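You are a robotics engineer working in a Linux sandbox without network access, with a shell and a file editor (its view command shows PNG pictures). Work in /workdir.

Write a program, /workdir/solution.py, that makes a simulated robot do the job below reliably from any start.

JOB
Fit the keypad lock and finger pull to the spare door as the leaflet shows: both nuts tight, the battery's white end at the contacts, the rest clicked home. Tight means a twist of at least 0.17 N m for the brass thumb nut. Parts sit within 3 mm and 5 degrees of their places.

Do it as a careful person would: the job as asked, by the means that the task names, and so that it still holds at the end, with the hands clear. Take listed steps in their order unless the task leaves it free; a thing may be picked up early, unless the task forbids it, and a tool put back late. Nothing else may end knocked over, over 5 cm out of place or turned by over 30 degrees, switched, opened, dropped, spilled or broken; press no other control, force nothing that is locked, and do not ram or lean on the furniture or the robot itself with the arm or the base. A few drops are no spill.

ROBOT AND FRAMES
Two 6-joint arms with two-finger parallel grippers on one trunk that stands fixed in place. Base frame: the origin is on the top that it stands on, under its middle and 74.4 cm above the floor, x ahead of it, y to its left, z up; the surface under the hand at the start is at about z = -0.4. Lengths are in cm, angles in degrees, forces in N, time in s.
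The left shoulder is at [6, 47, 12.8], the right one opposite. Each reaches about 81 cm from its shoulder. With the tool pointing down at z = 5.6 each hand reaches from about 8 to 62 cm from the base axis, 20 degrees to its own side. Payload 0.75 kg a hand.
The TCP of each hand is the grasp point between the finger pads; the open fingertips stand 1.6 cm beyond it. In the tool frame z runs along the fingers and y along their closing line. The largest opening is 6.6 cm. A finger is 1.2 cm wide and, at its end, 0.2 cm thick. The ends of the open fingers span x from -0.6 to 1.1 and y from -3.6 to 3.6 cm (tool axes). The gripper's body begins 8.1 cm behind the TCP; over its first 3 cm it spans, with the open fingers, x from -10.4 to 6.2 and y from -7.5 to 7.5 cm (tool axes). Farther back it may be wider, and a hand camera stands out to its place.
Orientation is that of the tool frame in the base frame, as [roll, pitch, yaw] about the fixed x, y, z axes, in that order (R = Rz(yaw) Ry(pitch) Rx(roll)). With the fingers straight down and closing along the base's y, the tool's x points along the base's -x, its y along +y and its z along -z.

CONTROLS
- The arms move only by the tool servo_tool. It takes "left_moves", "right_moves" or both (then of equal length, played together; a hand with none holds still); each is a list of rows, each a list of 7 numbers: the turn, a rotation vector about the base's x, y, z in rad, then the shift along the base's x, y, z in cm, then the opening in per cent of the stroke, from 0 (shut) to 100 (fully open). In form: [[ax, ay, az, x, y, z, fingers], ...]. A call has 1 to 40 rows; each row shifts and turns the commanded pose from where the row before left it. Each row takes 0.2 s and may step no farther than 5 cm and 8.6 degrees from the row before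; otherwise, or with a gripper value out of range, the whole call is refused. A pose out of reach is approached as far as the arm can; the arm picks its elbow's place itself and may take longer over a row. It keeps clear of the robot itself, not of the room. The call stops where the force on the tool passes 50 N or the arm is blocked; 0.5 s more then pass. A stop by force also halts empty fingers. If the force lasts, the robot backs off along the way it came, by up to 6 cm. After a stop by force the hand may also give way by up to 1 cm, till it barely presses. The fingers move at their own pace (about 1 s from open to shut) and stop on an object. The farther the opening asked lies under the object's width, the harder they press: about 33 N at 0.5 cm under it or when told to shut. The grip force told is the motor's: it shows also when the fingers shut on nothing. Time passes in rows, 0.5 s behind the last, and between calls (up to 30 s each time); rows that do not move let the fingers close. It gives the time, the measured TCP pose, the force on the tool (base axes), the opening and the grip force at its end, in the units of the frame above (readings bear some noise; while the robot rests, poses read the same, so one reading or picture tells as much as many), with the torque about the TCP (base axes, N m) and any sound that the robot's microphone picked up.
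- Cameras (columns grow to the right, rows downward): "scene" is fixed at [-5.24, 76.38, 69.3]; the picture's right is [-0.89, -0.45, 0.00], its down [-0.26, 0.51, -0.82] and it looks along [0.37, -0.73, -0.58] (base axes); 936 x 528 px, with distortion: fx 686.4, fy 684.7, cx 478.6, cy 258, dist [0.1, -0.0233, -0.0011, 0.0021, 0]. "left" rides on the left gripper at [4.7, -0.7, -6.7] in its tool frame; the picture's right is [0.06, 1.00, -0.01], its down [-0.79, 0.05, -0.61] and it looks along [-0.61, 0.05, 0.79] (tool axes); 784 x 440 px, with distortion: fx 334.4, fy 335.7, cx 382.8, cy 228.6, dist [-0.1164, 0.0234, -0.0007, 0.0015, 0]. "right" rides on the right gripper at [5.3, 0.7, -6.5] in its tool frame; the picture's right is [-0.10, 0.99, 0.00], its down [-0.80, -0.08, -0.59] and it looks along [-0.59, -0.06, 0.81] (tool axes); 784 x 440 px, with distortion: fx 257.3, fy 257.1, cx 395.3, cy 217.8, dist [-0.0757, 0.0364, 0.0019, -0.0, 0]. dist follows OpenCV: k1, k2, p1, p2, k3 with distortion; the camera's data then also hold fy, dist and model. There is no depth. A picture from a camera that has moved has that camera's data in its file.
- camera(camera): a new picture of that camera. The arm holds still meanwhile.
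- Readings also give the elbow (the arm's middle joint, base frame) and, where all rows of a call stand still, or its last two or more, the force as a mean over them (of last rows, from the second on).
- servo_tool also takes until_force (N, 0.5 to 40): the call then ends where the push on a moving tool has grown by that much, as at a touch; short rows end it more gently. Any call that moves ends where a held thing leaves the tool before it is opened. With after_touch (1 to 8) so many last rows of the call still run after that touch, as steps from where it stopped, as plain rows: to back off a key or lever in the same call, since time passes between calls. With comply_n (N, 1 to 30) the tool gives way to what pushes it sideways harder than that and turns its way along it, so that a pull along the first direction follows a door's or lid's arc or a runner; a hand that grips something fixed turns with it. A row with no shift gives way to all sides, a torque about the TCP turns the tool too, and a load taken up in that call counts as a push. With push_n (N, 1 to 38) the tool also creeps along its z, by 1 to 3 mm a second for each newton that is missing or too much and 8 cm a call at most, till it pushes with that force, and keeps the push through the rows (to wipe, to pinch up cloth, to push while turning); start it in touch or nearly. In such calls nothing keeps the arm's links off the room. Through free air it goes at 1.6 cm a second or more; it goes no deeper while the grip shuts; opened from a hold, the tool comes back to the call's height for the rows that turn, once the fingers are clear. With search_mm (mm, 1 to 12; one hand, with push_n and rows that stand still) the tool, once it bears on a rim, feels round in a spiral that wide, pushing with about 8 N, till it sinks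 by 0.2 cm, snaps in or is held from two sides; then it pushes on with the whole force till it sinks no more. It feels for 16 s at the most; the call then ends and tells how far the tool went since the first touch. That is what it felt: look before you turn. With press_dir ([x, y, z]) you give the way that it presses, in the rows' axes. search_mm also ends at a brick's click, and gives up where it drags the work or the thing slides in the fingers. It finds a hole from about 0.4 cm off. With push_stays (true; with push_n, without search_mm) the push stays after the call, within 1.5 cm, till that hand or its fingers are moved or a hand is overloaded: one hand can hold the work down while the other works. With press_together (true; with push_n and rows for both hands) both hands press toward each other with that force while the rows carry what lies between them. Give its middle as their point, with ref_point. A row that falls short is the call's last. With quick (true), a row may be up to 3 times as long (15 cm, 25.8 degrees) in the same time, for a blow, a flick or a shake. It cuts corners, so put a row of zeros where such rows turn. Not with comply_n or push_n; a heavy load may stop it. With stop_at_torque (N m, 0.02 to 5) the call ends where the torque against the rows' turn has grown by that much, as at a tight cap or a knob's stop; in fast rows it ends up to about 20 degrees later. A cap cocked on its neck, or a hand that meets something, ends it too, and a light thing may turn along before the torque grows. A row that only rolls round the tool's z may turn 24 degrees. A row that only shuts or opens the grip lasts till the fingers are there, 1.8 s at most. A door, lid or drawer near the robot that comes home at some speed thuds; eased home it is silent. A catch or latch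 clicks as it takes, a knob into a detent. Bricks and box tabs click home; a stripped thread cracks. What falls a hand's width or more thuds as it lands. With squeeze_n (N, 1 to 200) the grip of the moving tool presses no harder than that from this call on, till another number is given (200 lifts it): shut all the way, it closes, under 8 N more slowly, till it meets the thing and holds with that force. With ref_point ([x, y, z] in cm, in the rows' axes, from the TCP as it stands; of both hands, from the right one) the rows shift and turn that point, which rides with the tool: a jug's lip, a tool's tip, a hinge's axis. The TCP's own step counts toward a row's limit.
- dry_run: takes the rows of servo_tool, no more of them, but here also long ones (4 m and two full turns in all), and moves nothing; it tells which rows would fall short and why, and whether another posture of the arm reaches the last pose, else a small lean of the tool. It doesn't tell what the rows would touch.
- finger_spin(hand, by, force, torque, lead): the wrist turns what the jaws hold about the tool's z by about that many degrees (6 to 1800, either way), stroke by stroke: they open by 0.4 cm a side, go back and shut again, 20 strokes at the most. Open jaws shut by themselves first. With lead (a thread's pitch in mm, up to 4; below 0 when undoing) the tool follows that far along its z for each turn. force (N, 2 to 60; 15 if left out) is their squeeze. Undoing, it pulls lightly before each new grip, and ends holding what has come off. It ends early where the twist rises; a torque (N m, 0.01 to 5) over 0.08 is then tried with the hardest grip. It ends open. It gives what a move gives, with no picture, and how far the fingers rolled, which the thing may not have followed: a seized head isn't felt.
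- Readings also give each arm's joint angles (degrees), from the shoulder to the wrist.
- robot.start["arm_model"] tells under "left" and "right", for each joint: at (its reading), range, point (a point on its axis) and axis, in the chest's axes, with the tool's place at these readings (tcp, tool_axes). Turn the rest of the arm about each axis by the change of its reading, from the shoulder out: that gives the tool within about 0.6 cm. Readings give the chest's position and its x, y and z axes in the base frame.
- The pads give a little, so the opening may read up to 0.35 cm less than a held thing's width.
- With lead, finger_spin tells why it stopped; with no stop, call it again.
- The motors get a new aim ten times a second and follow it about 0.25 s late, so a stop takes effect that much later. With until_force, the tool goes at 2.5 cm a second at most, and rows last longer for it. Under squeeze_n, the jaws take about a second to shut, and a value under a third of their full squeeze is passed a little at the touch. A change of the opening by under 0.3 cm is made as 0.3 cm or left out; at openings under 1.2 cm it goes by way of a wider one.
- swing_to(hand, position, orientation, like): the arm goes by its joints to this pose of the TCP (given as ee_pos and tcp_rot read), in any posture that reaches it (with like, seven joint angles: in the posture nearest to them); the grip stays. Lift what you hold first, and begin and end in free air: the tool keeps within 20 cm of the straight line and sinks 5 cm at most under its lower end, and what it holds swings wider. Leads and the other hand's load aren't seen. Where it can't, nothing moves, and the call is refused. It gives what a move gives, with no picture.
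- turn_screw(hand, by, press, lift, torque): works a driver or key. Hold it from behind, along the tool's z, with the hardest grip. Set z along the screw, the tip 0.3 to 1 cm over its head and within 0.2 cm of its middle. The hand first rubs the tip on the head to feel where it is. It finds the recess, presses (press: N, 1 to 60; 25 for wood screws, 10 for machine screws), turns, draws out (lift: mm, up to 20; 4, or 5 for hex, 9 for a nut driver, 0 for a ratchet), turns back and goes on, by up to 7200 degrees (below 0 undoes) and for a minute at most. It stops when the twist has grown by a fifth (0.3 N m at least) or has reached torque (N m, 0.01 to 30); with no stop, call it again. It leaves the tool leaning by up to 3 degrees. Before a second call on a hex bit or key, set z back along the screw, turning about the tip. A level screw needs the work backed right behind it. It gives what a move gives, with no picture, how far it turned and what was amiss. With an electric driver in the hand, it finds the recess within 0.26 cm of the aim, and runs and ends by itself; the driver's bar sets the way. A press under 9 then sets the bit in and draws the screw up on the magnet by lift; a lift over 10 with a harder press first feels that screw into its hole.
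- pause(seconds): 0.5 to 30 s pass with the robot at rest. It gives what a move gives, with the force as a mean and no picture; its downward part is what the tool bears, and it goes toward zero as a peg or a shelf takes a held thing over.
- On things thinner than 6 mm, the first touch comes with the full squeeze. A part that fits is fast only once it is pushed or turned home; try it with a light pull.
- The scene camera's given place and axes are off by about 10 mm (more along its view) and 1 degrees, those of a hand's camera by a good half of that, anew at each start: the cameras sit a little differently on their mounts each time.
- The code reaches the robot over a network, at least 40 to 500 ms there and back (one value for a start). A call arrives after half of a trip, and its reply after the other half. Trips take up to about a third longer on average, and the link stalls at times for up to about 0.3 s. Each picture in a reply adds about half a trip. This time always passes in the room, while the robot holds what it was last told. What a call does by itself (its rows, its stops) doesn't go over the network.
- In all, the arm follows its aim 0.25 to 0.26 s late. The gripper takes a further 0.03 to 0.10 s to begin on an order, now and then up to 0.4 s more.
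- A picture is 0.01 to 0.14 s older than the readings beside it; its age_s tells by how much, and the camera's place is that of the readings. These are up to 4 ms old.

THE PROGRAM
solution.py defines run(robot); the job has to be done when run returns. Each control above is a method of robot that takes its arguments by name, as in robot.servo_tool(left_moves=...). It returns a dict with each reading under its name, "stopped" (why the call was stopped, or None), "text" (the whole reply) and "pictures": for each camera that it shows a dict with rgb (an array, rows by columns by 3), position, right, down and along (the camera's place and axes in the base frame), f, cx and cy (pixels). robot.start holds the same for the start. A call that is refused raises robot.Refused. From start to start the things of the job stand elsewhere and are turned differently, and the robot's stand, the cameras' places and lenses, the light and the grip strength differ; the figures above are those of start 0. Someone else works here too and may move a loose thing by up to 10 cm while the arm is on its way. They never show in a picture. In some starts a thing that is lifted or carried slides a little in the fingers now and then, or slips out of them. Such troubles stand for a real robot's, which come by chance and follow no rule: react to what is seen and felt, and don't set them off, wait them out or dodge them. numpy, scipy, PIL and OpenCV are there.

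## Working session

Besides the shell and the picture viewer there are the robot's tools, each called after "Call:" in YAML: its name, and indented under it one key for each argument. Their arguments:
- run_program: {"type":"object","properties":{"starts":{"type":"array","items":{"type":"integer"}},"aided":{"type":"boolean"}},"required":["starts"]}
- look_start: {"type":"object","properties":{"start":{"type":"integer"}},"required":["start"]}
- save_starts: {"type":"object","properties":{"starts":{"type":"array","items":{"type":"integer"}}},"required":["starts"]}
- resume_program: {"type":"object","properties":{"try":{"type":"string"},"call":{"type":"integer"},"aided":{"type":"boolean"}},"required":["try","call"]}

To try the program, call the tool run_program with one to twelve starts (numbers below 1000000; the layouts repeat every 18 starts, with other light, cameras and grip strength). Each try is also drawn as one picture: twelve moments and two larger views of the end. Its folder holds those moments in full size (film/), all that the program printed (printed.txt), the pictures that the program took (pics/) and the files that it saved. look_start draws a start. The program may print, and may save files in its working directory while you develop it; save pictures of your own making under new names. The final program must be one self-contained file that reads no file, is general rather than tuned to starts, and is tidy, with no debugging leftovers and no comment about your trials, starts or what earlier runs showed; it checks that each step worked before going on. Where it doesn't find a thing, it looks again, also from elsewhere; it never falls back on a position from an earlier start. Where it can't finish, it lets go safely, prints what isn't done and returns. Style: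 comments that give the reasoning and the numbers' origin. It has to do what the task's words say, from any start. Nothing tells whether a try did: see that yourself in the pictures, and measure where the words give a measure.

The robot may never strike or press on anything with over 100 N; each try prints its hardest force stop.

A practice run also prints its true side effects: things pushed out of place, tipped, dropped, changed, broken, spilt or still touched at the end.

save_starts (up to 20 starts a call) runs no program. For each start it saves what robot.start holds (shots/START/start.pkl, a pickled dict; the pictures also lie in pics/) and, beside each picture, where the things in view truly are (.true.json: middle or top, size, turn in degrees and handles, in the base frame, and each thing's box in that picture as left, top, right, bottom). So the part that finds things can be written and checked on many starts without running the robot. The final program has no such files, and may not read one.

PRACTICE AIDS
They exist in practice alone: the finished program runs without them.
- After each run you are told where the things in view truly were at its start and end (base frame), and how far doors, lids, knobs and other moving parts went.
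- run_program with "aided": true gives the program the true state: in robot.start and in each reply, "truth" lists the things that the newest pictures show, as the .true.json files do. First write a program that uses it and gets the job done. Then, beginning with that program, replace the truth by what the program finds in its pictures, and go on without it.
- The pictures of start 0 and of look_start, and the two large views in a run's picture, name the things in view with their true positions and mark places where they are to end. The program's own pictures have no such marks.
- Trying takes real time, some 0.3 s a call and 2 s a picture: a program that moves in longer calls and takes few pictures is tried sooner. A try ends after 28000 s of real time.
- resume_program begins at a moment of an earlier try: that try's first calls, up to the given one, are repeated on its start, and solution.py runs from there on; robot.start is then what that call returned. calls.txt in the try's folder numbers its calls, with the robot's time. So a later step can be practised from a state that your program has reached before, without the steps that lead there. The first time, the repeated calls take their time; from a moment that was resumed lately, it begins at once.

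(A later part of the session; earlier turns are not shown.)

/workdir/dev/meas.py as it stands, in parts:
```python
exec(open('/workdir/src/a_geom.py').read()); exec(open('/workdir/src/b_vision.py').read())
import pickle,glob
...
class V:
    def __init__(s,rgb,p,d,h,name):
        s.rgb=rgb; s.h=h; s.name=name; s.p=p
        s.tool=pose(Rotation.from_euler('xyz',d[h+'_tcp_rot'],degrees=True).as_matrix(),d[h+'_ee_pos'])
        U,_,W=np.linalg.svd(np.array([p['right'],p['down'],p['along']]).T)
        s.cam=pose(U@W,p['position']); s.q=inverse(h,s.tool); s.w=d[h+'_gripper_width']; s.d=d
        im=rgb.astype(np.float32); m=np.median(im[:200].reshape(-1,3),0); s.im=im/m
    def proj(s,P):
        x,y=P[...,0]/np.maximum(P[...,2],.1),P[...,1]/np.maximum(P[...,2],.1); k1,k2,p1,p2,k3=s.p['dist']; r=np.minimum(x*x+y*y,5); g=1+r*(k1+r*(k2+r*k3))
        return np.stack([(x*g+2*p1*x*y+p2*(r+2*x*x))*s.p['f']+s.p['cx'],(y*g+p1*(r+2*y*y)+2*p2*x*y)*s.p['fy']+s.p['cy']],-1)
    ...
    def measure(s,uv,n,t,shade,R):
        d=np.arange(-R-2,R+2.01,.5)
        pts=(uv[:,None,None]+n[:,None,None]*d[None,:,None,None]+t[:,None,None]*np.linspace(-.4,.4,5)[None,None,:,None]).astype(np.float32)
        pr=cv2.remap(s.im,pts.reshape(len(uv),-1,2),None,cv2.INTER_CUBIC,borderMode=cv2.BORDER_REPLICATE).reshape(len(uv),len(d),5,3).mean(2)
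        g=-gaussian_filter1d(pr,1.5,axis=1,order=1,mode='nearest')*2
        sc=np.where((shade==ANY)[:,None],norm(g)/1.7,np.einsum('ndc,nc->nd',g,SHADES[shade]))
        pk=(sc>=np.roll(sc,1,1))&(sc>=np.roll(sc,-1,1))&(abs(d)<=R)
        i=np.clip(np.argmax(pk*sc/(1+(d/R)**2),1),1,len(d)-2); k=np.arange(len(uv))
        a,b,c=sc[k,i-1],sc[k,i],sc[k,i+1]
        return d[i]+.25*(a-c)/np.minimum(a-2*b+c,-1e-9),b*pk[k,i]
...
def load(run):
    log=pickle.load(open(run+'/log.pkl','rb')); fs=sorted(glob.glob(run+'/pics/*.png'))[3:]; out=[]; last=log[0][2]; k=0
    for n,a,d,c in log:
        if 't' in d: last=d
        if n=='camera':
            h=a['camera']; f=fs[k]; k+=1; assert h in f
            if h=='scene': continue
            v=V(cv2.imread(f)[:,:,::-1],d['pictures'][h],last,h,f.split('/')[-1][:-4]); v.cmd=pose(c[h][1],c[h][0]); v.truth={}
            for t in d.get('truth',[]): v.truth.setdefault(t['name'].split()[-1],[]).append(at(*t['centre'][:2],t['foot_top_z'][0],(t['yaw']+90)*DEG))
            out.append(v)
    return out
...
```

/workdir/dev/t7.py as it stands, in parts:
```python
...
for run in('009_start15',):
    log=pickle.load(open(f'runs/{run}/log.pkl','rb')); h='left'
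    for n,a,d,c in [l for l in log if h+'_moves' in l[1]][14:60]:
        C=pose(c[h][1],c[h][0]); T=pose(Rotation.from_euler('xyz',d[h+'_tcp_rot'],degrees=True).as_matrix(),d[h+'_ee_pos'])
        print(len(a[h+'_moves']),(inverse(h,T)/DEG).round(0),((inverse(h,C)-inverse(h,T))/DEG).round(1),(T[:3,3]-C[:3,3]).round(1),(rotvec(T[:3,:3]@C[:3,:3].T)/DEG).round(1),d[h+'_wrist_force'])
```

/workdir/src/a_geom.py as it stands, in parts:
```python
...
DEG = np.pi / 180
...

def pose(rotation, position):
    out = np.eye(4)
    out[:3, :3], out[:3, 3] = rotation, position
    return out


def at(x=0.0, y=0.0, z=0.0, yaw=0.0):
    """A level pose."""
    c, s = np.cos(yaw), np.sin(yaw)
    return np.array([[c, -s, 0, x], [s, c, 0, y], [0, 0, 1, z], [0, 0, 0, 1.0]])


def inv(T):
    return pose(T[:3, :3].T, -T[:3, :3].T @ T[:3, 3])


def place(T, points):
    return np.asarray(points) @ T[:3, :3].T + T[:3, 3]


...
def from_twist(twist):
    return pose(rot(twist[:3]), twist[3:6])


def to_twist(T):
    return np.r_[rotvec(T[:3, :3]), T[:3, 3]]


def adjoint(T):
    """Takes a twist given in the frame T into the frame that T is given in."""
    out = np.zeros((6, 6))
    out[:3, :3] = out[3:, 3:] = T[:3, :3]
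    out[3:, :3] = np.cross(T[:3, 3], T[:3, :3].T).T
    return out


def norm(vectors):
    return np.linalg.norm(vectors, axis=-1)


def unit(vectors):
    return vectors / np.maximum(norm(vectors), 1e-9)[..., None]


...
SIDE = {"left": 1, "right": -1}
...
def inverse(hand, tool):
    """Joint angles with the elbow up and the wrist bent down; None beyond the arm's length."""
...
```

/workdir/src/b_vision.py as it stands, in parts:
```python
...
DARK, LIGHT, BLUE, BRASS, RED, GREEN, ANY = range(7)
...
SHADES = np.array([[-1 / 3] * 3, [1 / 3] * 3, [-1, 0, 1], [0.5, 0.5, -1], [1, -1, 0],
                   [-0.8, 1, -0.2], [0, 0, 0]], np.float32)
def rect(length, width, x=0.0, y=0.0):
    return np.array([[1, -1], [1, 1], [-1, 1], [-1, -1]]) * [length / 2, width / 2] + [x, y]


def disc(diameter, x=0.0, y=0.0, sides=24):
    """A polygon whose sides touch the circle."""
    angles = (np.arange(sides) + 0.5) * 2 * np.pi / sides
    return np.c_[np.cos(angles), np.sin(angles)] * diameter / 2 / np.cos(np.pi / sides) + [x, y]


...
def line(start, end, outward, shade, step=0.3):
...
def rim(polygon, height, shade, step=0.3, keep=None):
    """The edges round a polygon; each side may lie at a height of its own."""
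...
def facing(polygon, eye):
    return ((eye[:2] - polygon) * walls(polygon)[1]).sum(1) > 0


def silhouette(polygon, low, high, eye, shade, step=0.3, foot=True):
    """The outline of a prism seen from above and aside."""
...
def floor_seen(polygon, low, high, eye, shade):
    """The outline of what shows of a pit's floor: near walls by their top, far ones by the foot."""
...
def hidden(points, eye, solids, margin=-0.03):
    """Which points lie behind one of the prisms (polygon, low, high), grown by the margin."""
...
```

View /workdir/dev/m.jpg

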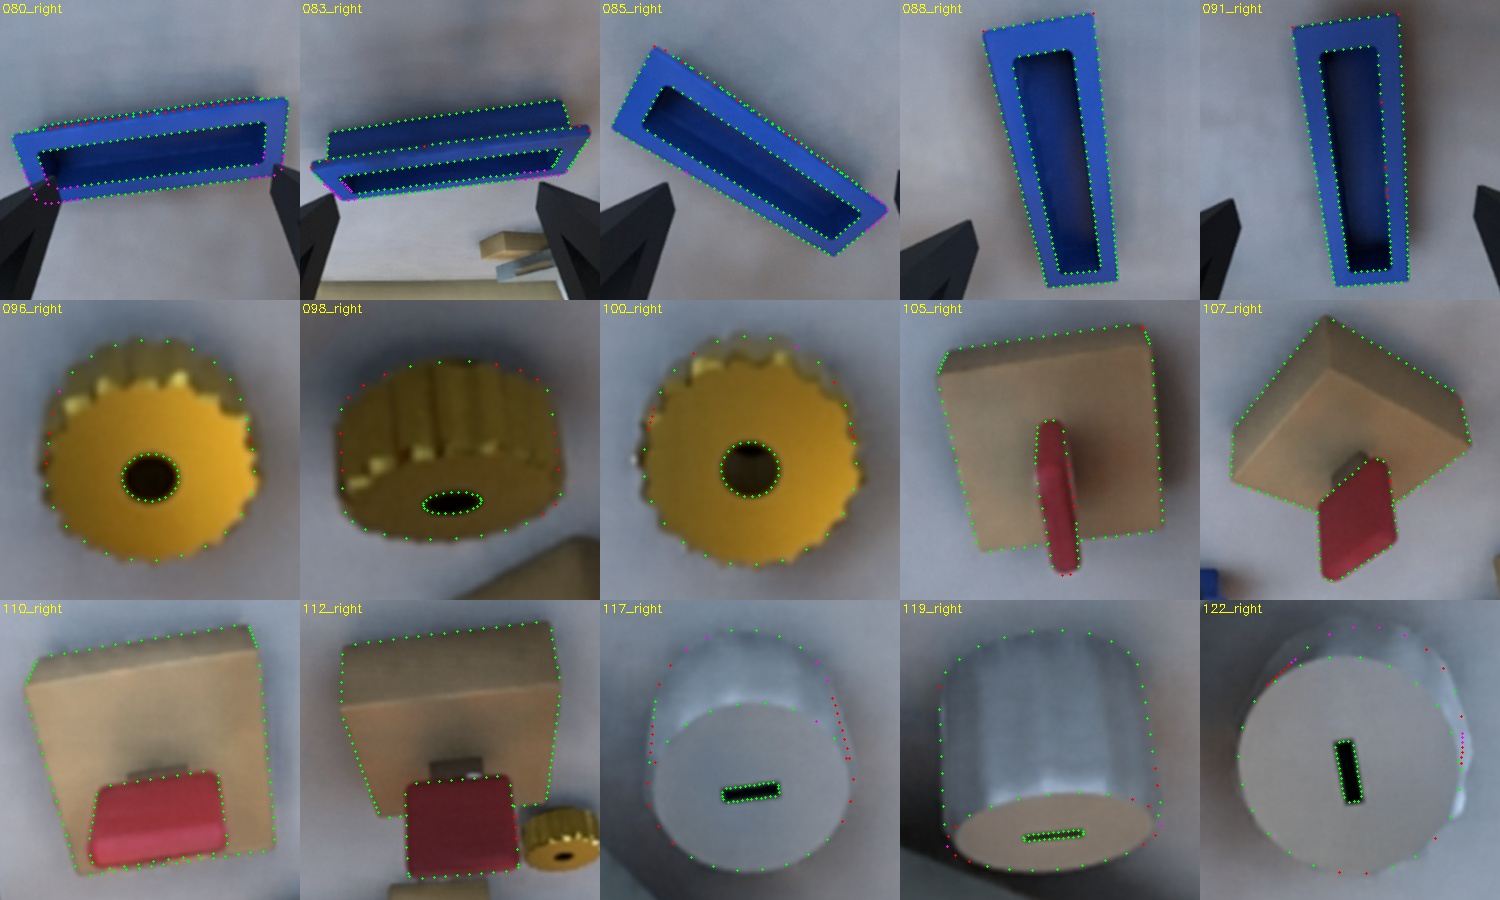

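```bash
cd /workdir
python - <<'E'
exec(open('/workdir/dev/meas.py').read())
import io,contextlib
L=[]
for run in ('007_start0','007_start1','007_start6','007_start9','007_start15','007_start2','009_start15','009_start1'):
    A=load('runs/'+run); c=[]
    for v in A:
        for O in v.truth.get('battery',[]):
            p=place(inv(v.cam),O[:3,3]+[0,0,1]); uv=v.proj(p)
            if 70<uv[0]<714 and 40<uv[1]<230: c.append((norm(p),v,uv))
    for d,v,uv in sorted(c,key=lambda a:a[0])[:2]:
        s=d*4/v.p['f']*8; L.append(cv2.warpAffine(v.rgb[:,:,::-1].copy(),np.array([[-s,0,150+s*uv[0]],[0,-s,150+s*uv[1]]]),(300,300),flags=2))
L=(L+[L[0]*0]*15)[:15]; cv2.imwrite('dev/m.jpg',np.vstack([np.hstack(L[i:i+5]) for i in(0,5,10)]))
E
```

```text
(no output)
```

View /workdir/dev/m.jpg

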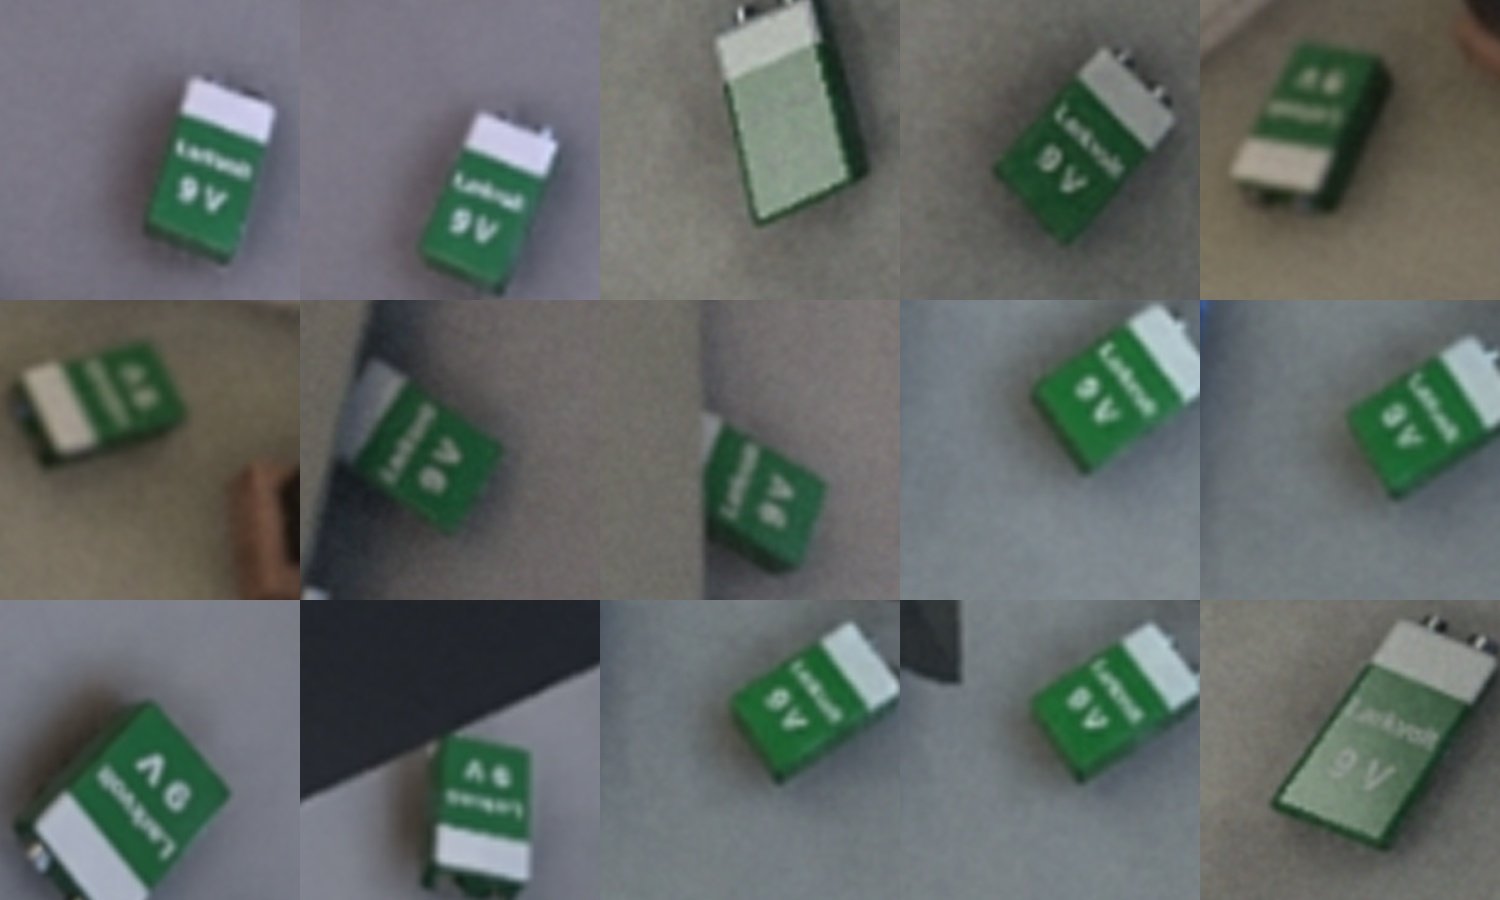

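```bash
cd /workdir && python - <<'E'
s=open('src/a_geom.py').read()
s=s.replace('''    out[3:, :3] = np.cross(T[:3, 3], T[:3, :3].T).T
''','''    x, y, z = T[:3, 3]
    out[3:, :3] = np.array([[0, -z, y], [z, 0, -x], [-y, x, 0]]) @ T[:3, :3]
''')
open('src/a_geom.py','w').write(s)
E
git mv 2>/dev/null; mv src/b_vision.py src/b_shapes.py
cat >> src/b_shapes.py <<'E'
# The sizes below are the kit's, measured from many close pictures. A part's frame has its origin
# in the middle of its underside and x along its length, toward the end that goes away from the
# robot on the leaflet. Of each: solids; face, the height of its most telling edges; period, the
# turn after which it looks the same; cell, the grain in cm at which it is sought.


class Door:
    """The origin is the middle of the slot, on the top face; the lock goes on the +y side."""
    name, face, period, cell = "door", 0.0, 2 * np.pi, 0.5
    HEIGHT, THICK, LOCK_Y, STUD_X, STUD_TOP = 4.0, 1.8, 7.4, 6.62, 2.0
    leaf, slot, label = rect(36, 37.05, 0, -5.025), rect(9.36, 2.35), rect(5.24, 7.46, 10, -11.52)
    clamps = [(rect(2.4, 3.8, x, 14.6), 0, 0.38) for x in (-13, 13)]
    blocks = [(rect(2.4, 2.9, x, 15.05), -4, 0) for x in (-13, 13)]
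    studs = [(disc(0.6, x, 7.4, 12), 0, 2.0) for x in (-STUD_X, STUD_X)]
    solids = [(leaf, -THICK, 0)] + clamps + blocks

    def edges(self, eye):
        rows = [rim(self.slot, 0, DARK, 0.4), rim(self.label, 0, LIGHT, 0.5),
                rim(self.leaf, 0, ANY, 1.2)]
        rows += [rim(top, high, DARK, 0.5, ~facing(top, eye)) for top, _, high in self.clamps]
        rows = np.vstack(rows)
        return rows[~hidden(rows[:, :3], eye, self.clamps + self.blocks)]


class Pull:
    name, face, period, cell = "finger pull", 2.0, np.pi, 0.25
    flange, body = (rect(10.2, 3.16), 1.65, 2.0), (rect(9.3, 2.2), 0, 1.65)
    solids = [flange, body]

    def edges(self, eye):
        rows = np.vstack([silhouette(*self.flange, eye, BLUE), silhouette(*self.body, eye, BLUE),
                          rim(rect(8.66, 1.8), 2.0, DARK)])
        return rows[~hidden(rows[:, :3], eye, [self.flange])]


class Plate:
    name, face, period, cell = "lock plate", 1.3, 2 * np.pi, 0.2
    TOP, FRAME_X, SPINDLE_X = 1.0, 1.83, -3.43
    body, frame = (rect(16.8, 5.04), 0, TOP), (rect(5.58, 3.36, FRAME_X), TOP, 1.57)
    contacts = (rect(0.3, 2.1, 4.42), TOP, 2.4)
    spindle = (rect(0.69, 0.69, SPINDLE_X), TOP, 4.38)
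    solids = [(rect(17.4, 5.6), 0, 0.2), body, frame, contacts, spindle]

    def edges(self, eye):
        rows = np.vstack([silhouette(*self.frame, eye, DARK), silhouette(*self.spindle, eye, BRASS),
                          floor_seen(rect(4.98, 2.77, self.FRAME_X), self.TOP, 1.57, eye, LIGHT),
                          rim(self.body[0], self.TOP, ANY, 0.7)]
                         + [rim(disc(0.75, side * Door.STUD_X, 0, 12), self.TOP, DARK)
                            for side in (-1, 1)])
        return rows[~hidden(rows[:, :3], eye, [self.contacts, self.spindle])]


class Nut:
    name, face, period, cell = "thumb nut", 1.2, 0.0, 0.15
    solids = [(disc(2.45), 0, 1.25)]

    def edges(self, eye):
        return np.vstack([silhouette(*self.solids[0], eye, BRASS), rim(disc(0.66), 1.25, DARK)])


class Battery:
    """A green block with a white band on top at its +x end, and two terminals beyond that."""
    name, face, period, cell = "battery", 1.75, 2 * np.pi, 0.2
    BAND = 0.95
    body = (rect(4.45, 2.6, -0.175), 0, 1.75)
    solids = [body]

    def edges(self, eye):
        rows = silhouette(*self.body, eye, GREEN, 0.2)
        rows[(rows[:, 0] > self.BAND) & (rows[:, 2] > 1.7), 9] = ANY
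        rows = rows[(rows[:, 0] < 2.0) | (rows[:, 2] > 1.7)]
        band = line([self.BAND, -1.2, 1.75], [self.BAND, 1.2, 1.75], [1, 0, 0], GREEN, 0.2)
        return np.vstack([rows, band])


class Cover:
    name, face, period, cell = "keypad cover", 3.0, 2 * np.pi, 0.25
    TOP = 2.9
    body = (rect(17.4, 5.56), 0, TOP)
    solids = [body]
    marks = np.vstack([rim(rect(1.425, 1.224, 1.273 + 1.862 * i, 1.561 * j), 3.045, LIGHT, 0.7)
                       for i in range(4) for j in (-1, 0, 1)]
                      + [rim(disc(1.38, -3.45), TOP, ANY)])

    def edges(self, eye):
        return np.vstack([self.marks, silhouette(*self.body, eye, DARK, 0.4)])


class Knob:
    """The keyway runs along x."""
    name, face, period, cell = "knob", 2.5, np.pi, 0.1
    solids = [(disc(3.1), 0, 2.5)]

    def edges(self, eye):
        return np.vstack([silhouette(*self.solids[0], eye, ANY, 0.5, foot=False),
                          rim(disc(3.04), 2.5, ANY, keep=facing(disc(3.04), eye)),
                          rim(rect(0.86, 0.25), 2.5, DARK, 0.08)])


class Key:
    """Only its red bow shows, in the stand as in the knob."""
    name, face, period, cell = "key", 3.0, np.pi, 0.15
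    solids = [(rect(2.35, 0.5), 1.75, 3.85)]

    def edges(self, eye):
        return silhouette(*self.solids[0], eye, RED, 0.15)


class Stand:
    name, face, period, cell = "key stand", 1.8, np.pi / 2, 0.2
    KEY_FOOT = 0.7
    solids = [(rect(4.4, 4.4), 0, 1.8)]

    def edges(self, eye):
        return silhouette(*self.solids[0], eye, BRASS)


DOOR, PULL, PLATE, NUT, BATTERY = Door(), Pull(), Plate(), Nut(), Battery()
COVER, KNOB, KEY, STAND = Cover(), Knob(), Key(), Stand()

TIP = 1.58  # the fingertips' z in the tool frame
# Corners of one finger: x, y outward from its pad, z.
FINGER = np.array([[-0.15, -0.02, 1.6], [0.9, -0.02, 1.6], [-0.15, 0.3, 1.6], [0.9, 0.3, 1.6],
                   [1.4, 0.1, -0.9], [1.4, 1.5, -0.9], [-1.7, 0.3, -2.4], [-1.7, 2.0, -2.4],
                   [2.3, 0.3, -4], [2.3, 4.2, -4], [-3.6, 0.6, -8], [-3.6, 4.2, -8]])


def finger_edges(width):
    rows = []
    for side in (1, -1):
        tip_a, tip_b, back, flank, front = (
            np.array([[-0.13, -0.01, 1.55], [0.85, 0, 1.57], [-1.59, 0.396, -2.4],
                      [0.85, 0.172, 1.57], [1.33, 1.271, -0.9]]) + [0, width / 2, 0]) * [1, side, 1]
        rows += [line(tip_a, tip_b, [0, -side, 1], DARK, 0.12),
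                 line(tip_a, back, [-1, -side, 0], DARK, 0.2),
                 line(flank, front, [1, 0, 0], DARK, 0.2)]
    return np.vstack(rows)


E
cat > src/c_vision.py <<'E'
# ------------------------------------------------------------------------------------------
# Pictures: seeking a shape by the directions of its edges, and fitting it to a part of a pixel.
# ------------------------------------------------------------------------------------------

FAINT = 0.008  # the least edge, as a share of the picture's middle brightness for each pixel


class View:
    """One picture of a hand's camera, with the arm's readings at that moment."""

    def __init__(self, hand, picture, joints, width):
        self.hand, self.joints, self.width, self.lens = hand, joints, width, picture
        image = np.asarray(picture["rgb"], np.float32)
        # The upper part is mostly bench or door, both grey: it sets brightness and colour cast.
        self.image = image / np.maximum(np.median(image[:200:3, ::3], axis=(0, 1)), 30)
        self.clear = np.zeros(image.shape[:2], np.uint8)
        self.clear[4:-4, 4:-4] = 1

    def project(self, points):
        lens = self.lens
        depth = np.maximum(points[..., 2], 0.1)
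        x, y = points[..., 0] / depth, points[..., 1] / depth
        k1, k2, p1, p2, k3 = lens.get("dist", np.zeros(5))
        r = np.minimum(x * x + y * y, 5)
        gain = 1 + r * (k1 + r * (k2 + r * k3))
        u = (x * gain + 2 * p1 * x * y + p2 * (r + 2 * x * x)) * lens["f"] + lens["cx"]
        v = (y * gain + p1 * (r + 2 * y * y) + 2 * p2 * x * y) * lens.get("fy", lens["f"])
        return np.stack([u, v + lens["cy"]], -1)

    def blot(self, mask, corners):
        """Clears from the mask what a convex body covers (its corners in the camera's frame)."""
        points = np.vstack([(corners + share * (corners[:, None] - corners)).reshape(-1, 3)
                            for share in (0.25, 0.5)] + [corners])
        points = points[points[:, 2] > 0.5]
        if len(points):
            pixels = np.clip(self.project(points), -2e4, 2e4).astype(np.int32)
            cv2.fillConvexPoly(mask, cv2.convexHull(pixels), 0)
            cv2.polylines(mask, [cv2.convexHull(pixels)], True, 0, 5)

    def blot_fingers(self, mount):
        for side in (1, -1):
            corners = (FINGER + [0, self.width / 2, 0]) * [1, side, 1]
            self.blot(self.clear, place(inv(mount), corners))

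    def shows(self, pixels):
        columns, rows = np.clip(pixels, 0, np.array(self.clear.shape[::-1]) - 1).astype(int).T
        return self.clear[rows, columns] > 0

    def edge_offsets(self, pixels, normals, spans, shades, reach):
        """How far along each normal the picture's edge lies, and how strong it is."""
        steps = np.arange(-reach - 2, reach + 2.01, 0.5)
        grid = (pixels[:, None, None] + normals[:, None, None] * steps[:, None, None]
                + spans[:, None, None] * np.linspace(-0.4, 0.4, 5)[:, None])
        grid = grid.reshape(len(pixels), -1, 2).astype(np.float32)
        cuts = cv2.remap(self.image, grid, None, cv2.INTER_CUBIC, borderMode=cv2.BORDER_REPLICATE)
        cuts = cuts.reshape(len(pixels), len(steps), 5, 3).mean(2)
        fall = -2 * gaussian_filter1d(cuts, 1.5, axis=1, order=1, mode="nearest")
        fall = np.where((shades == ANY)[:, None], norm(fall) / np.sqrt(3),
                        np.einsum("ndc,nc->nd", fall, SHADES[shades]))
        peak = (fall >= np.roll(fall, 1, 1)) & (fall >= np.roll(fall, -1, 1)) & (abs(steps) <= reach)
        best = np.clip(np.argmax(peak * fall / (1 + (steps / reach)**2), 1), 1, len(steps) - 2)
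        each = np.arange(len(pixels))
        before, top, after = fall[each, best - 1], fall[each, best], fall[each, best + 1]
        offsets = steps[best] + 0.25 * (before - after) / np.minimum(before - 2 * top + after, -1e-9)
        strengths = top * peak[each, best]
        return np.where(strengths > FAINT, offsets, 0), np.where(strengths > FAINT, strengths, 0)

    def equations(self, T, rows, reach):
        """Weighted rows [slope to T's twist, offset] of the edges in view, and which agree."""
        stretch = np.cumsum(rows[:, 11]).astype(int)
        shown = self.shows(self.project(place(T, rows[:, :3])))
        if not shown.any():
            return np.zeros((0, 7)), np.zeros(0, bool)
        rows, stretch = rows[shown], stretch[shown]
        points = place(T, rows[:, :3])
        pixels = self.project(points)
        slopes = np.stack([self.project(points + 0.01 * axis) - pixels for axis in T[:3, :3].T], 2)
        slopes /= 0.01
        tangents = np.einsum("nij,nj->ni", slopes, rows[:, 3:6])
        normals = unit(tangents[:, ::-1] * [1, -1])
        normals *= np.sign(np.einsum("ni,nij,nj->n", normals, slopes, rows[:, 6:9]))[:, None]
        offsets, strengths = self.edge_offsets(pixels, normals, tangents * rows[:, 10:11],
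                                               rows[:, 9].astype(int), reach)
        slopes = np.einsum("ni,nij->nj", normals, slopes)
        # Besides the grain, a whole stretch may be off together: by blur (0.2 px) and by rounded
        # edges and the error of the size (0.015 cm).
        bias = np.hypot(0.2, 0.015 * norm(slopes))
        weights = np.minimum(1, strengths / (4 * FAINT))
        weights /= 1 + offsets**2 / (bias**2 + (reach / 4)**2)
        weights /= 0.3**2 + np.bincount(stretch)[stretch] * bias**2
        table = np.c_[np.cross(rows[:, :3], slopes), slopes, offsets] * np.sqrt(weights)[:, None]
        return table, (strengths > 0) & (abs(offsets) < 0.3 + 2 * bias)


class Fit:
    """The pose, in the camera's frame, at which edges(view, pose) lie best on the pictures.

    doubt: how far each part of the twist may be from the start. Afterwards root @ twist - target
    is the misfit, in sigmas, that the pictures alone give a pose near it; share is the part of
    the edges in view that agree, and count their number.
    """

    def __init__(self, views, edges, start, doubt, reaches):
        self.pose = start
        prior = np.diag(1 / np.asarray(doubt, float))
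        for reach in reaches:
            tables, agree = zip(*[view.equations(self.pose, edges(view, self.pose), reach)
                                  for view in views])
            table = np.linalg.qr(np.vstack(tables + (np.zeros((7, 7)),)), mode="r")[:6]
            self.root = table[:, :6]
            pull_back = prior @ to_twist(inv(self.pose) @ start)
            step = np.linalg.lstsq(np.vstack([self.root, prior]), np.r_[table[:, 6], pull_back],
                                   rcond=None)[0]
            self.pose = self.pose @ from_twist(step)
            self.target = table[:, 6] - self.root @ step
        agree = np.concatenate(agree)
        self.count, self.share = int(agree.sum()), agree.sum() / max(len(agree), 1)


def find_mount(views, stated):
    """The camera's pose on the tool, from the fingers: its stated place may be 2 cm off."""
    steps = np.arange(-3, 3.1, 0.2)
    shifts = np.stack(np.meshgrid(steps, steps, steps), -1).reshape(-1, 1, 3)
    scores = -0.5 * len(views) * norm(shifts[:, 0])
    for view in views:
        rows = finger_edges(view.width)[::2]
        grey = cv2.GaussianBlur(view.image.mean(2), (0, 0), 2)
        outward = unit(rows[:, 6:9]) * 0.2
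        for sign in (1, -1):
            points = place(inv(stated), rows[:, :3] + sign * outward) - shifts @ stated[:3, :3]
            shade = cv2.remap(grey, view.project(points).astype(np.float32), None, cv2.INTER_LINEAR,
                              borderMode=cv2.BORDER_REPLICATE)
            scores = scores + sign * np.minimum(shade, 1).sum(1)
    start = inv(at(*shifts[scores.argmax(), 0]) @ stated)
    return Fit(views, lambda view, _: finger_edges(view.width), start, [0.4 * DEG] * 3 + [0.5] * 3,
               (16, 12, 12, 8, 8, 4, 3, 2, 2))


class PlanView:
    """A picture laid out on a level plane, with how strongly each cell is an edge of each kind."""
    WAYS = 16

    def __init__(self, view, mask, camera, height, low, high, cell):
        self.eye, self.height, self.low, self.cell = camera[:3, 3], height, low, cell
        x, y = np.mgrid[low[0]:high[0]:cell, low[1]:high[1]:cell].astype(np.float32)
        points = place(inv(camera).astype(np.float32), np.stack([x, y, 0 * x + height], -1))
        pixels = view.project(points).astype(np.float32)
        blur = max(0.6, 0.5 * cell * view.lens["f"] / max(self.eye[2] - height, 5))
        image = cv2.remap(cv2.GaussianBlur(view.image, (0, 0), blur), pixels, None, cv2.INTER_LINEAR)
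        self.shown = cv2.erode(cv2.remap(mask, pixels, None, cv2.INTER_NEAREST), None)
        self.slopes = [cv2.Sobel(image, -1, 0, 1) / -8, cv2.Sobel(image, -1, 1, 0) / -8]
        self.falls, self.maps = {}, {}

    def response(self, shade, way):
        if shade not in self.falls:
            x, y = (slope @ SHADES[LIGHT if shade == ANY else shade] for slope in self.slopes)
            size = np.hypot(x, y) + 1e-6
            self.falls[shade] = x / size, y / size, size / (size + (0.02 if shade == ANY else 0.04))
        if (shade, way) not in self.maps:
            x, y, strength = self.falls[shade]
            angle = way * 2 * np.pi / self.WAYS
            along = x * float(np.cos(angle)) + y * float(np.sin(angle))
            along = abs(along) if shade == ANY else np.maximum(along, 0)
            sharp = along * along * along * strength
            # A cell's leeway; and what cannot be seen counts a little more than bare bench.
            self.maps[shade, way] = np.where(self.shown, 0.3 * sharp + 0.7 * cv2.dilate(sharp, None),
                                             np.float32(0.15))
        return self.maps[shade, way]

    def match(self, shape, T, cells):
        """The best score of the shape within so many cells of the pose T, and the pose there."""
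        rows = shape.edges(place(inv(T), self.eye))
        rows = rows[::1 + len(rows) // 90]
        rays = [place(T, rows[:, :3] + 0.01 * step) - self.eye
                for step in (0, rows[:, 3:6], rows[:, 6:9])]
        points, ahead, out = (self.eye[:2] + ray[:, :2] * (self.height - self.eye[2]) / ray[:, 2:]
                              for ray in rays)
        normals = (ahead - points)[:, ::-1] * [1, -1]
        normals *= np.sign((normals * (out - points)).sum(1))[:, None]
        ways = np.round(np.arctan2(normals[:, 1], normals[:, 0]) * self.WAYS / (2 * np.pi))
        corners = np.round((points - self.low) / self.cell).astype(int) - cells
        size = 2 * cells + 1
        total = np.zeros((size, size), np.float32)
        for (i, j), shade, way in zip(corners.tolist(), rows[:, 9].astype(int).tolist(),
                                      (ways.astype(int) % self.WAYS).tolist()):
            window = self.response(shade, way)[max(i, 0):i + size, max(j, 0):j + size]
            if window.shape == total.shape:
                total += window
        best = np.array(np.unravel_index(total.argmax(), total.shape))
        return total.max() / len(rows), at(*(best - cells) * self.cell) @ T


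def seek(view, mask, camera, shape, centre, radius, spread=np.pi):
    """Likely (score, pose) of a shape round a level pose, the best first."""
    size = max(norm(polygon).max() for polygon, _, _ in shape.solids)
    margin = radius + size + 4
    plan = PlanView(view, mask, camera, centre[2, 3] + shape.face, centre[:2, 3] - margin,
                    centre[:2, 3] + margin, shape.cell)
    spread = min(spread, shape.period / 2)
    turns = int(2 * spread * size / (3 * shape.cell)) + 1
    yaws = ((np.arange(turns) + 0.5) / turns * 2 - 1) * spread
    # A thing looks the same only while it is seen from much the same side: so go tile by tile.
    tiles = int(np.ceil(radius / (0.2 * (camera[2, 3] - centre[2, 3]))))
    middles = ((np.arange(tiles) + 0.5) / tiles * 2 - 1) * radius
    cells = int(radius / tiles / shape.cell) + 1
    found = []
    for T in (at(x, y) @ centre for x in middles for y in middles):
        i, j = ((T[:2, 3] - plan.low) / shape.cell).astype(int)
        steep = norm(T[:2, 3] - camera[:2, 3]) < 2 * (camera[2, 3] - centre[2, 3])
        if steep and plan.shown[i - cells:i + cells, j - cells:j + cells].any():
            found += [plan.match(shape, T @ at(yaw=yaw), cells) for yaw in yaws]
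    return sorted(found, key=lambda item: -item[0])


E
cat > dev/lib.py <<'E'
import glob,pickle,time,sys
for f in sorted(glob.glob('/workdir/src/[a-z]_*.py')): exec(compile(open(f).read(),f,'exec'))
np.set_printoptions(precision=2,suppress=True,linewidth=190)
def rd(d,h): return pose(Rotation.from_euler('xyz',d[h+'_tcp_rot'],degrees=True).as_matrix(),d[h+'_ee_pos'])
def mkview(p,d,h,name=''):
    T=rd(d,h); v=View(h,p,inverse(h,T),d[h+'_gripper_width']); U,_,W=np.linalg.svd(np.array([p['right'],p['down'],p['along']]).T)
    v.stated=inv(T)@pose(U@W,p['position']); v.name=name; v.tool=T; return v
def tru(l):
    o={}
    for t in l: o.setdefault(t['name'].split()[-1],[]).append(at(*t['centre'][:2],t['foot_top_z'][0],(t['yaw']+90)*DEG))
    return o
def load(run):
    log=pickle.load(open(run+'/log.pkl','rb')); fs=sorted(glob.glob(run+'/pics/*.png'))[3:]; out=[]; last=log[0][2]; k=0
    for n,a,d,c in log:
        if 't' in d: last=d
        if n=='camera':
            h=a['camera']; f=fs[k]; k+=1; assert h in f
            if h=='scene': continue
            v=mkview({**d['pictures'][h],'rgb':cv2.imread(f)[:,:,::-1]},last,h,f.split('/')[-1][:-4]); v.truth=tru(d.get('truth',[])); out.append(v)
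    return out
def draw(v,T,rows,im=None,col=(0,255,0)):
    im=v.lens['rgb'][:,:,::-1].copy() if im is None else im
    for p in np.clip(v.project(place(T,rows[:,:3])),-1e4,1e4).round().astype(int): cv2.circle(im,tuple(p.tolist()),0,col,-1)
    return im
def crop(v,T,rows,size=300,txt=''):
    u=v.project(place(T,rows[:,:3])); ok=v.shows(u); w=u[ok] if ok.any() else np.array([[0,0],[783,439]]); c=(w.min(0)+w.max(0))/2; s=-size/((w.max(0)-w.min(0)).max()+24)
    im=cv2.warpAffine(v.lens['rgb'][:,:,::-1].copy(),np.array([[s,0,size/2-s*c[0]],[0,s,size/2-s*c[1]]]),(size,size),flags=2)
    ag=np.zeros(len(u),bool); ag[ok]=v.equations(T,rows,2)[1]
    for p,o,a in zip(u,ok,ag): cv2.circle(im,tuple(np.clip(((p-c)*s+size/2).round(),-1e4,1e4).astype(int).tolist()),1,(0,255,0) if a else (0,0,255) if o else (255,0,255),-1)
    cv2.putText(im,txt,(2,12),0,.45,(0,255,255)); return im
def sheet(L,cols,out='dev/m.jpg'):
    L=list(L)
    while len(L)%cols: L.append(L[0]*0)
    cv2.imwrite(out,np.vstack([np.hstack(L[i:i+cols]) for i in range(0,len(L),cols)]))
E
cat > dev/t11.py <<'E'
exec(open('dev/lib.py').read())
L=[]
for s in list(range(23))+[40,1804,900004]:
    d=pickle.load(open(f'shots/{s}/start.pkl','rb')); o=[]
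    for h in SIDE:
        v=mkview(d['pictures'][h],d,h); t=time.time(); f=find_mount([v],v.stated); M=inv(f.pose); o.append(f'{f.share:.2f} {M[:3,3]-v.stated[:3,3]} {to_twist(f.pose@v.stated)[:3]/DEG}')
        v.blot_fingers(M); im=draw(v,f.pose,finger_edges(v.width)); im[cv2.morphologyEx(v.clear,cv2.MORPH_GRADIENT,None)>0]=(0,0,255)
        if s<3: L.append(im)
    print(s,*o)
print(time.time()-t); sheet(L,2)
E
python dev/t11.py
```

```text
0 1.00 [-0.1  -0.43 -0.31] [-0.05 -0.01  0.03] 1.00 [ 0.38  0.19 -0.47] [-0.09 -0.07 -0.23]
1 1.00 [ 0.22  0.19 -0.12] [ 0.05 -0.01  0.41] 0.98 [-0.8  -0.38  0.78] [-0.11  0.11  0.17]
2 1.00 [-0.58  0.3  -0.12] [-0.05 -0.18  0.13] 1.00 [-0.89  0.15  0.99] [-0.1   0.02  0.11]
3 1.00 [-1.    0.06  0.69] [ 0.12  0.02 -0.64] 1.00 [0.39 0.16 0.13] [-0.11  0.1   0.08]
4 1.00 [-0.82  0.3   0.44] [-0.04 -0.03 -0.04] 1.00 [ 0.9   0.01 -0.45] [-0.06 -0.02  0.13]
5 1.00 [-0.24 -0.54 -0.73] [ 0.09 -0.08  0.43] 1.00 [-0.92 -0.62  0.7 ] [ 0.11  0.03 -0.02]
6 0.92 [ 0.46  0.03 -0.68] [-0.08 -0.07  0.09] 1.00 [-0.73 -0.18  1.39] [-0.1   0.09 -0.14]
7 1.00 [ 0.23 -0.24 -0.15] [ 0.02 -0.1  -0.36] 1.00 [0.58 0.1  0.61] [-0.06  0.07 -0.12]
8 1.00 [0.31 0.03 0.37] [-0.05  0.08  0.54] 0.99 [ 0.35  0.18 -1.1 ] [ 0.06  0.14 -0.79]
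9 1.00 [ 0.68  0.36 -0.33] [-0.08 -0.1   0.24] 1.00 [-0.04 -0.48  0.33] [-0.07  0.11 -0.06]
10 1.00 [-0.55 -0.45  0.17] [-0.02 -0.07 -0.16] 0.95 [-0.48  0.39  0.51] [-0.07  0.11 -0.4 ]
11 0.98 [-0.76 -0.06  1.37] [-0.06 -0.06  0.44] 0.99 [ 0.21 -0.28 -0.33] [-0.01  0.02  0.02]
12 1.00 [ 0.3  -0.16  0.36] [ 0.04 -0.11 -0.14] 1.00 [-0.49 -0.2   0.37] [-0.    0.02  0.46]
13 1.00 [-0.21  0.08 -0.58] [ 0.09 -0.11  0.52] 0.95 [ 0.47 -0.32 -0.1 ] [-0.01  0.06  0.28]
14 0.98 [-0.56  0.65  0.31] [ 0.02 -0.07  0.24] 0.98 [-0.44 -0.05  0.91] [-0.01  0.05  0.41]
15 1.00 [-0.98 -0.47 -0.01] [ 0.02  0.01 -0.24] 1.00 [-0.32  0.37  0.49] [-0.02 -0.03 -0.13]
16 0.98 [ 0.24  0.29 -0.11] [-0.03 -0.02 -0.15] 1.00 [ 0.64 -0.1   0.34] [-0.04  0.06 -0.03]
17 0.99 [-0.14  0.21 -0.56] [ 0.   -0.08  0.3 ] 1.00 [0.15 0.21 0.72] [-0.08 -0.09  0.41]
18 0.99 [ 0.62  0.33 -1.05] [-0.04 -0.1   0.12] 1.00 [-1.05 -0.17  0.35] [0.06 0.1  0.1 ]
19 1.00 [-0.92 -0.02  0.53] [ 0.01 -0.06 -0.31] 1.00 [-0.26  0.44 -0.42] [-0.05 -0.01 -0.38]
20 1.00 [-0.24 -0.05 -0.13] [ 0.03 -0.03  0.14] 0.99 [-0.32 -0.51  1.23] [-0.    0.06  0.04]
21 1.00 [0.04 0.13 0.15] [ 0.04 -0.09  0.26] 1.00 [ 0.34 -0.14 -0.63] [-0.04 -0.03  0.04]
22 0.99 [-0.02  0.09 -0.37] [-0.07 -0.09  0.29] 0.95 [-0.17  0.04 -0.19] [-0.    0.04 -0.2 ]
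40 1.00 [-0.25  0.19  0.45] [ 0.09 -0.03  0.14] 1.00 [-0.81 -0.13 -0.22] [0.13 0.06 0.24]
1804 1.00 [-0.24 -0.18  0.39] [-0.07 -0.1   0.17] 1.00 [-0.24  0.1   0.81] [ 0.11 -0.05 -0.45]
900004 1.00 [ 0.3  -0.77  0.26] [ 0.03 -0.09 -0.47] 1.00 [ 0.15  1.11 -0.05] [-0.01 -0.05 -0.41]
0.12910079956054688
```

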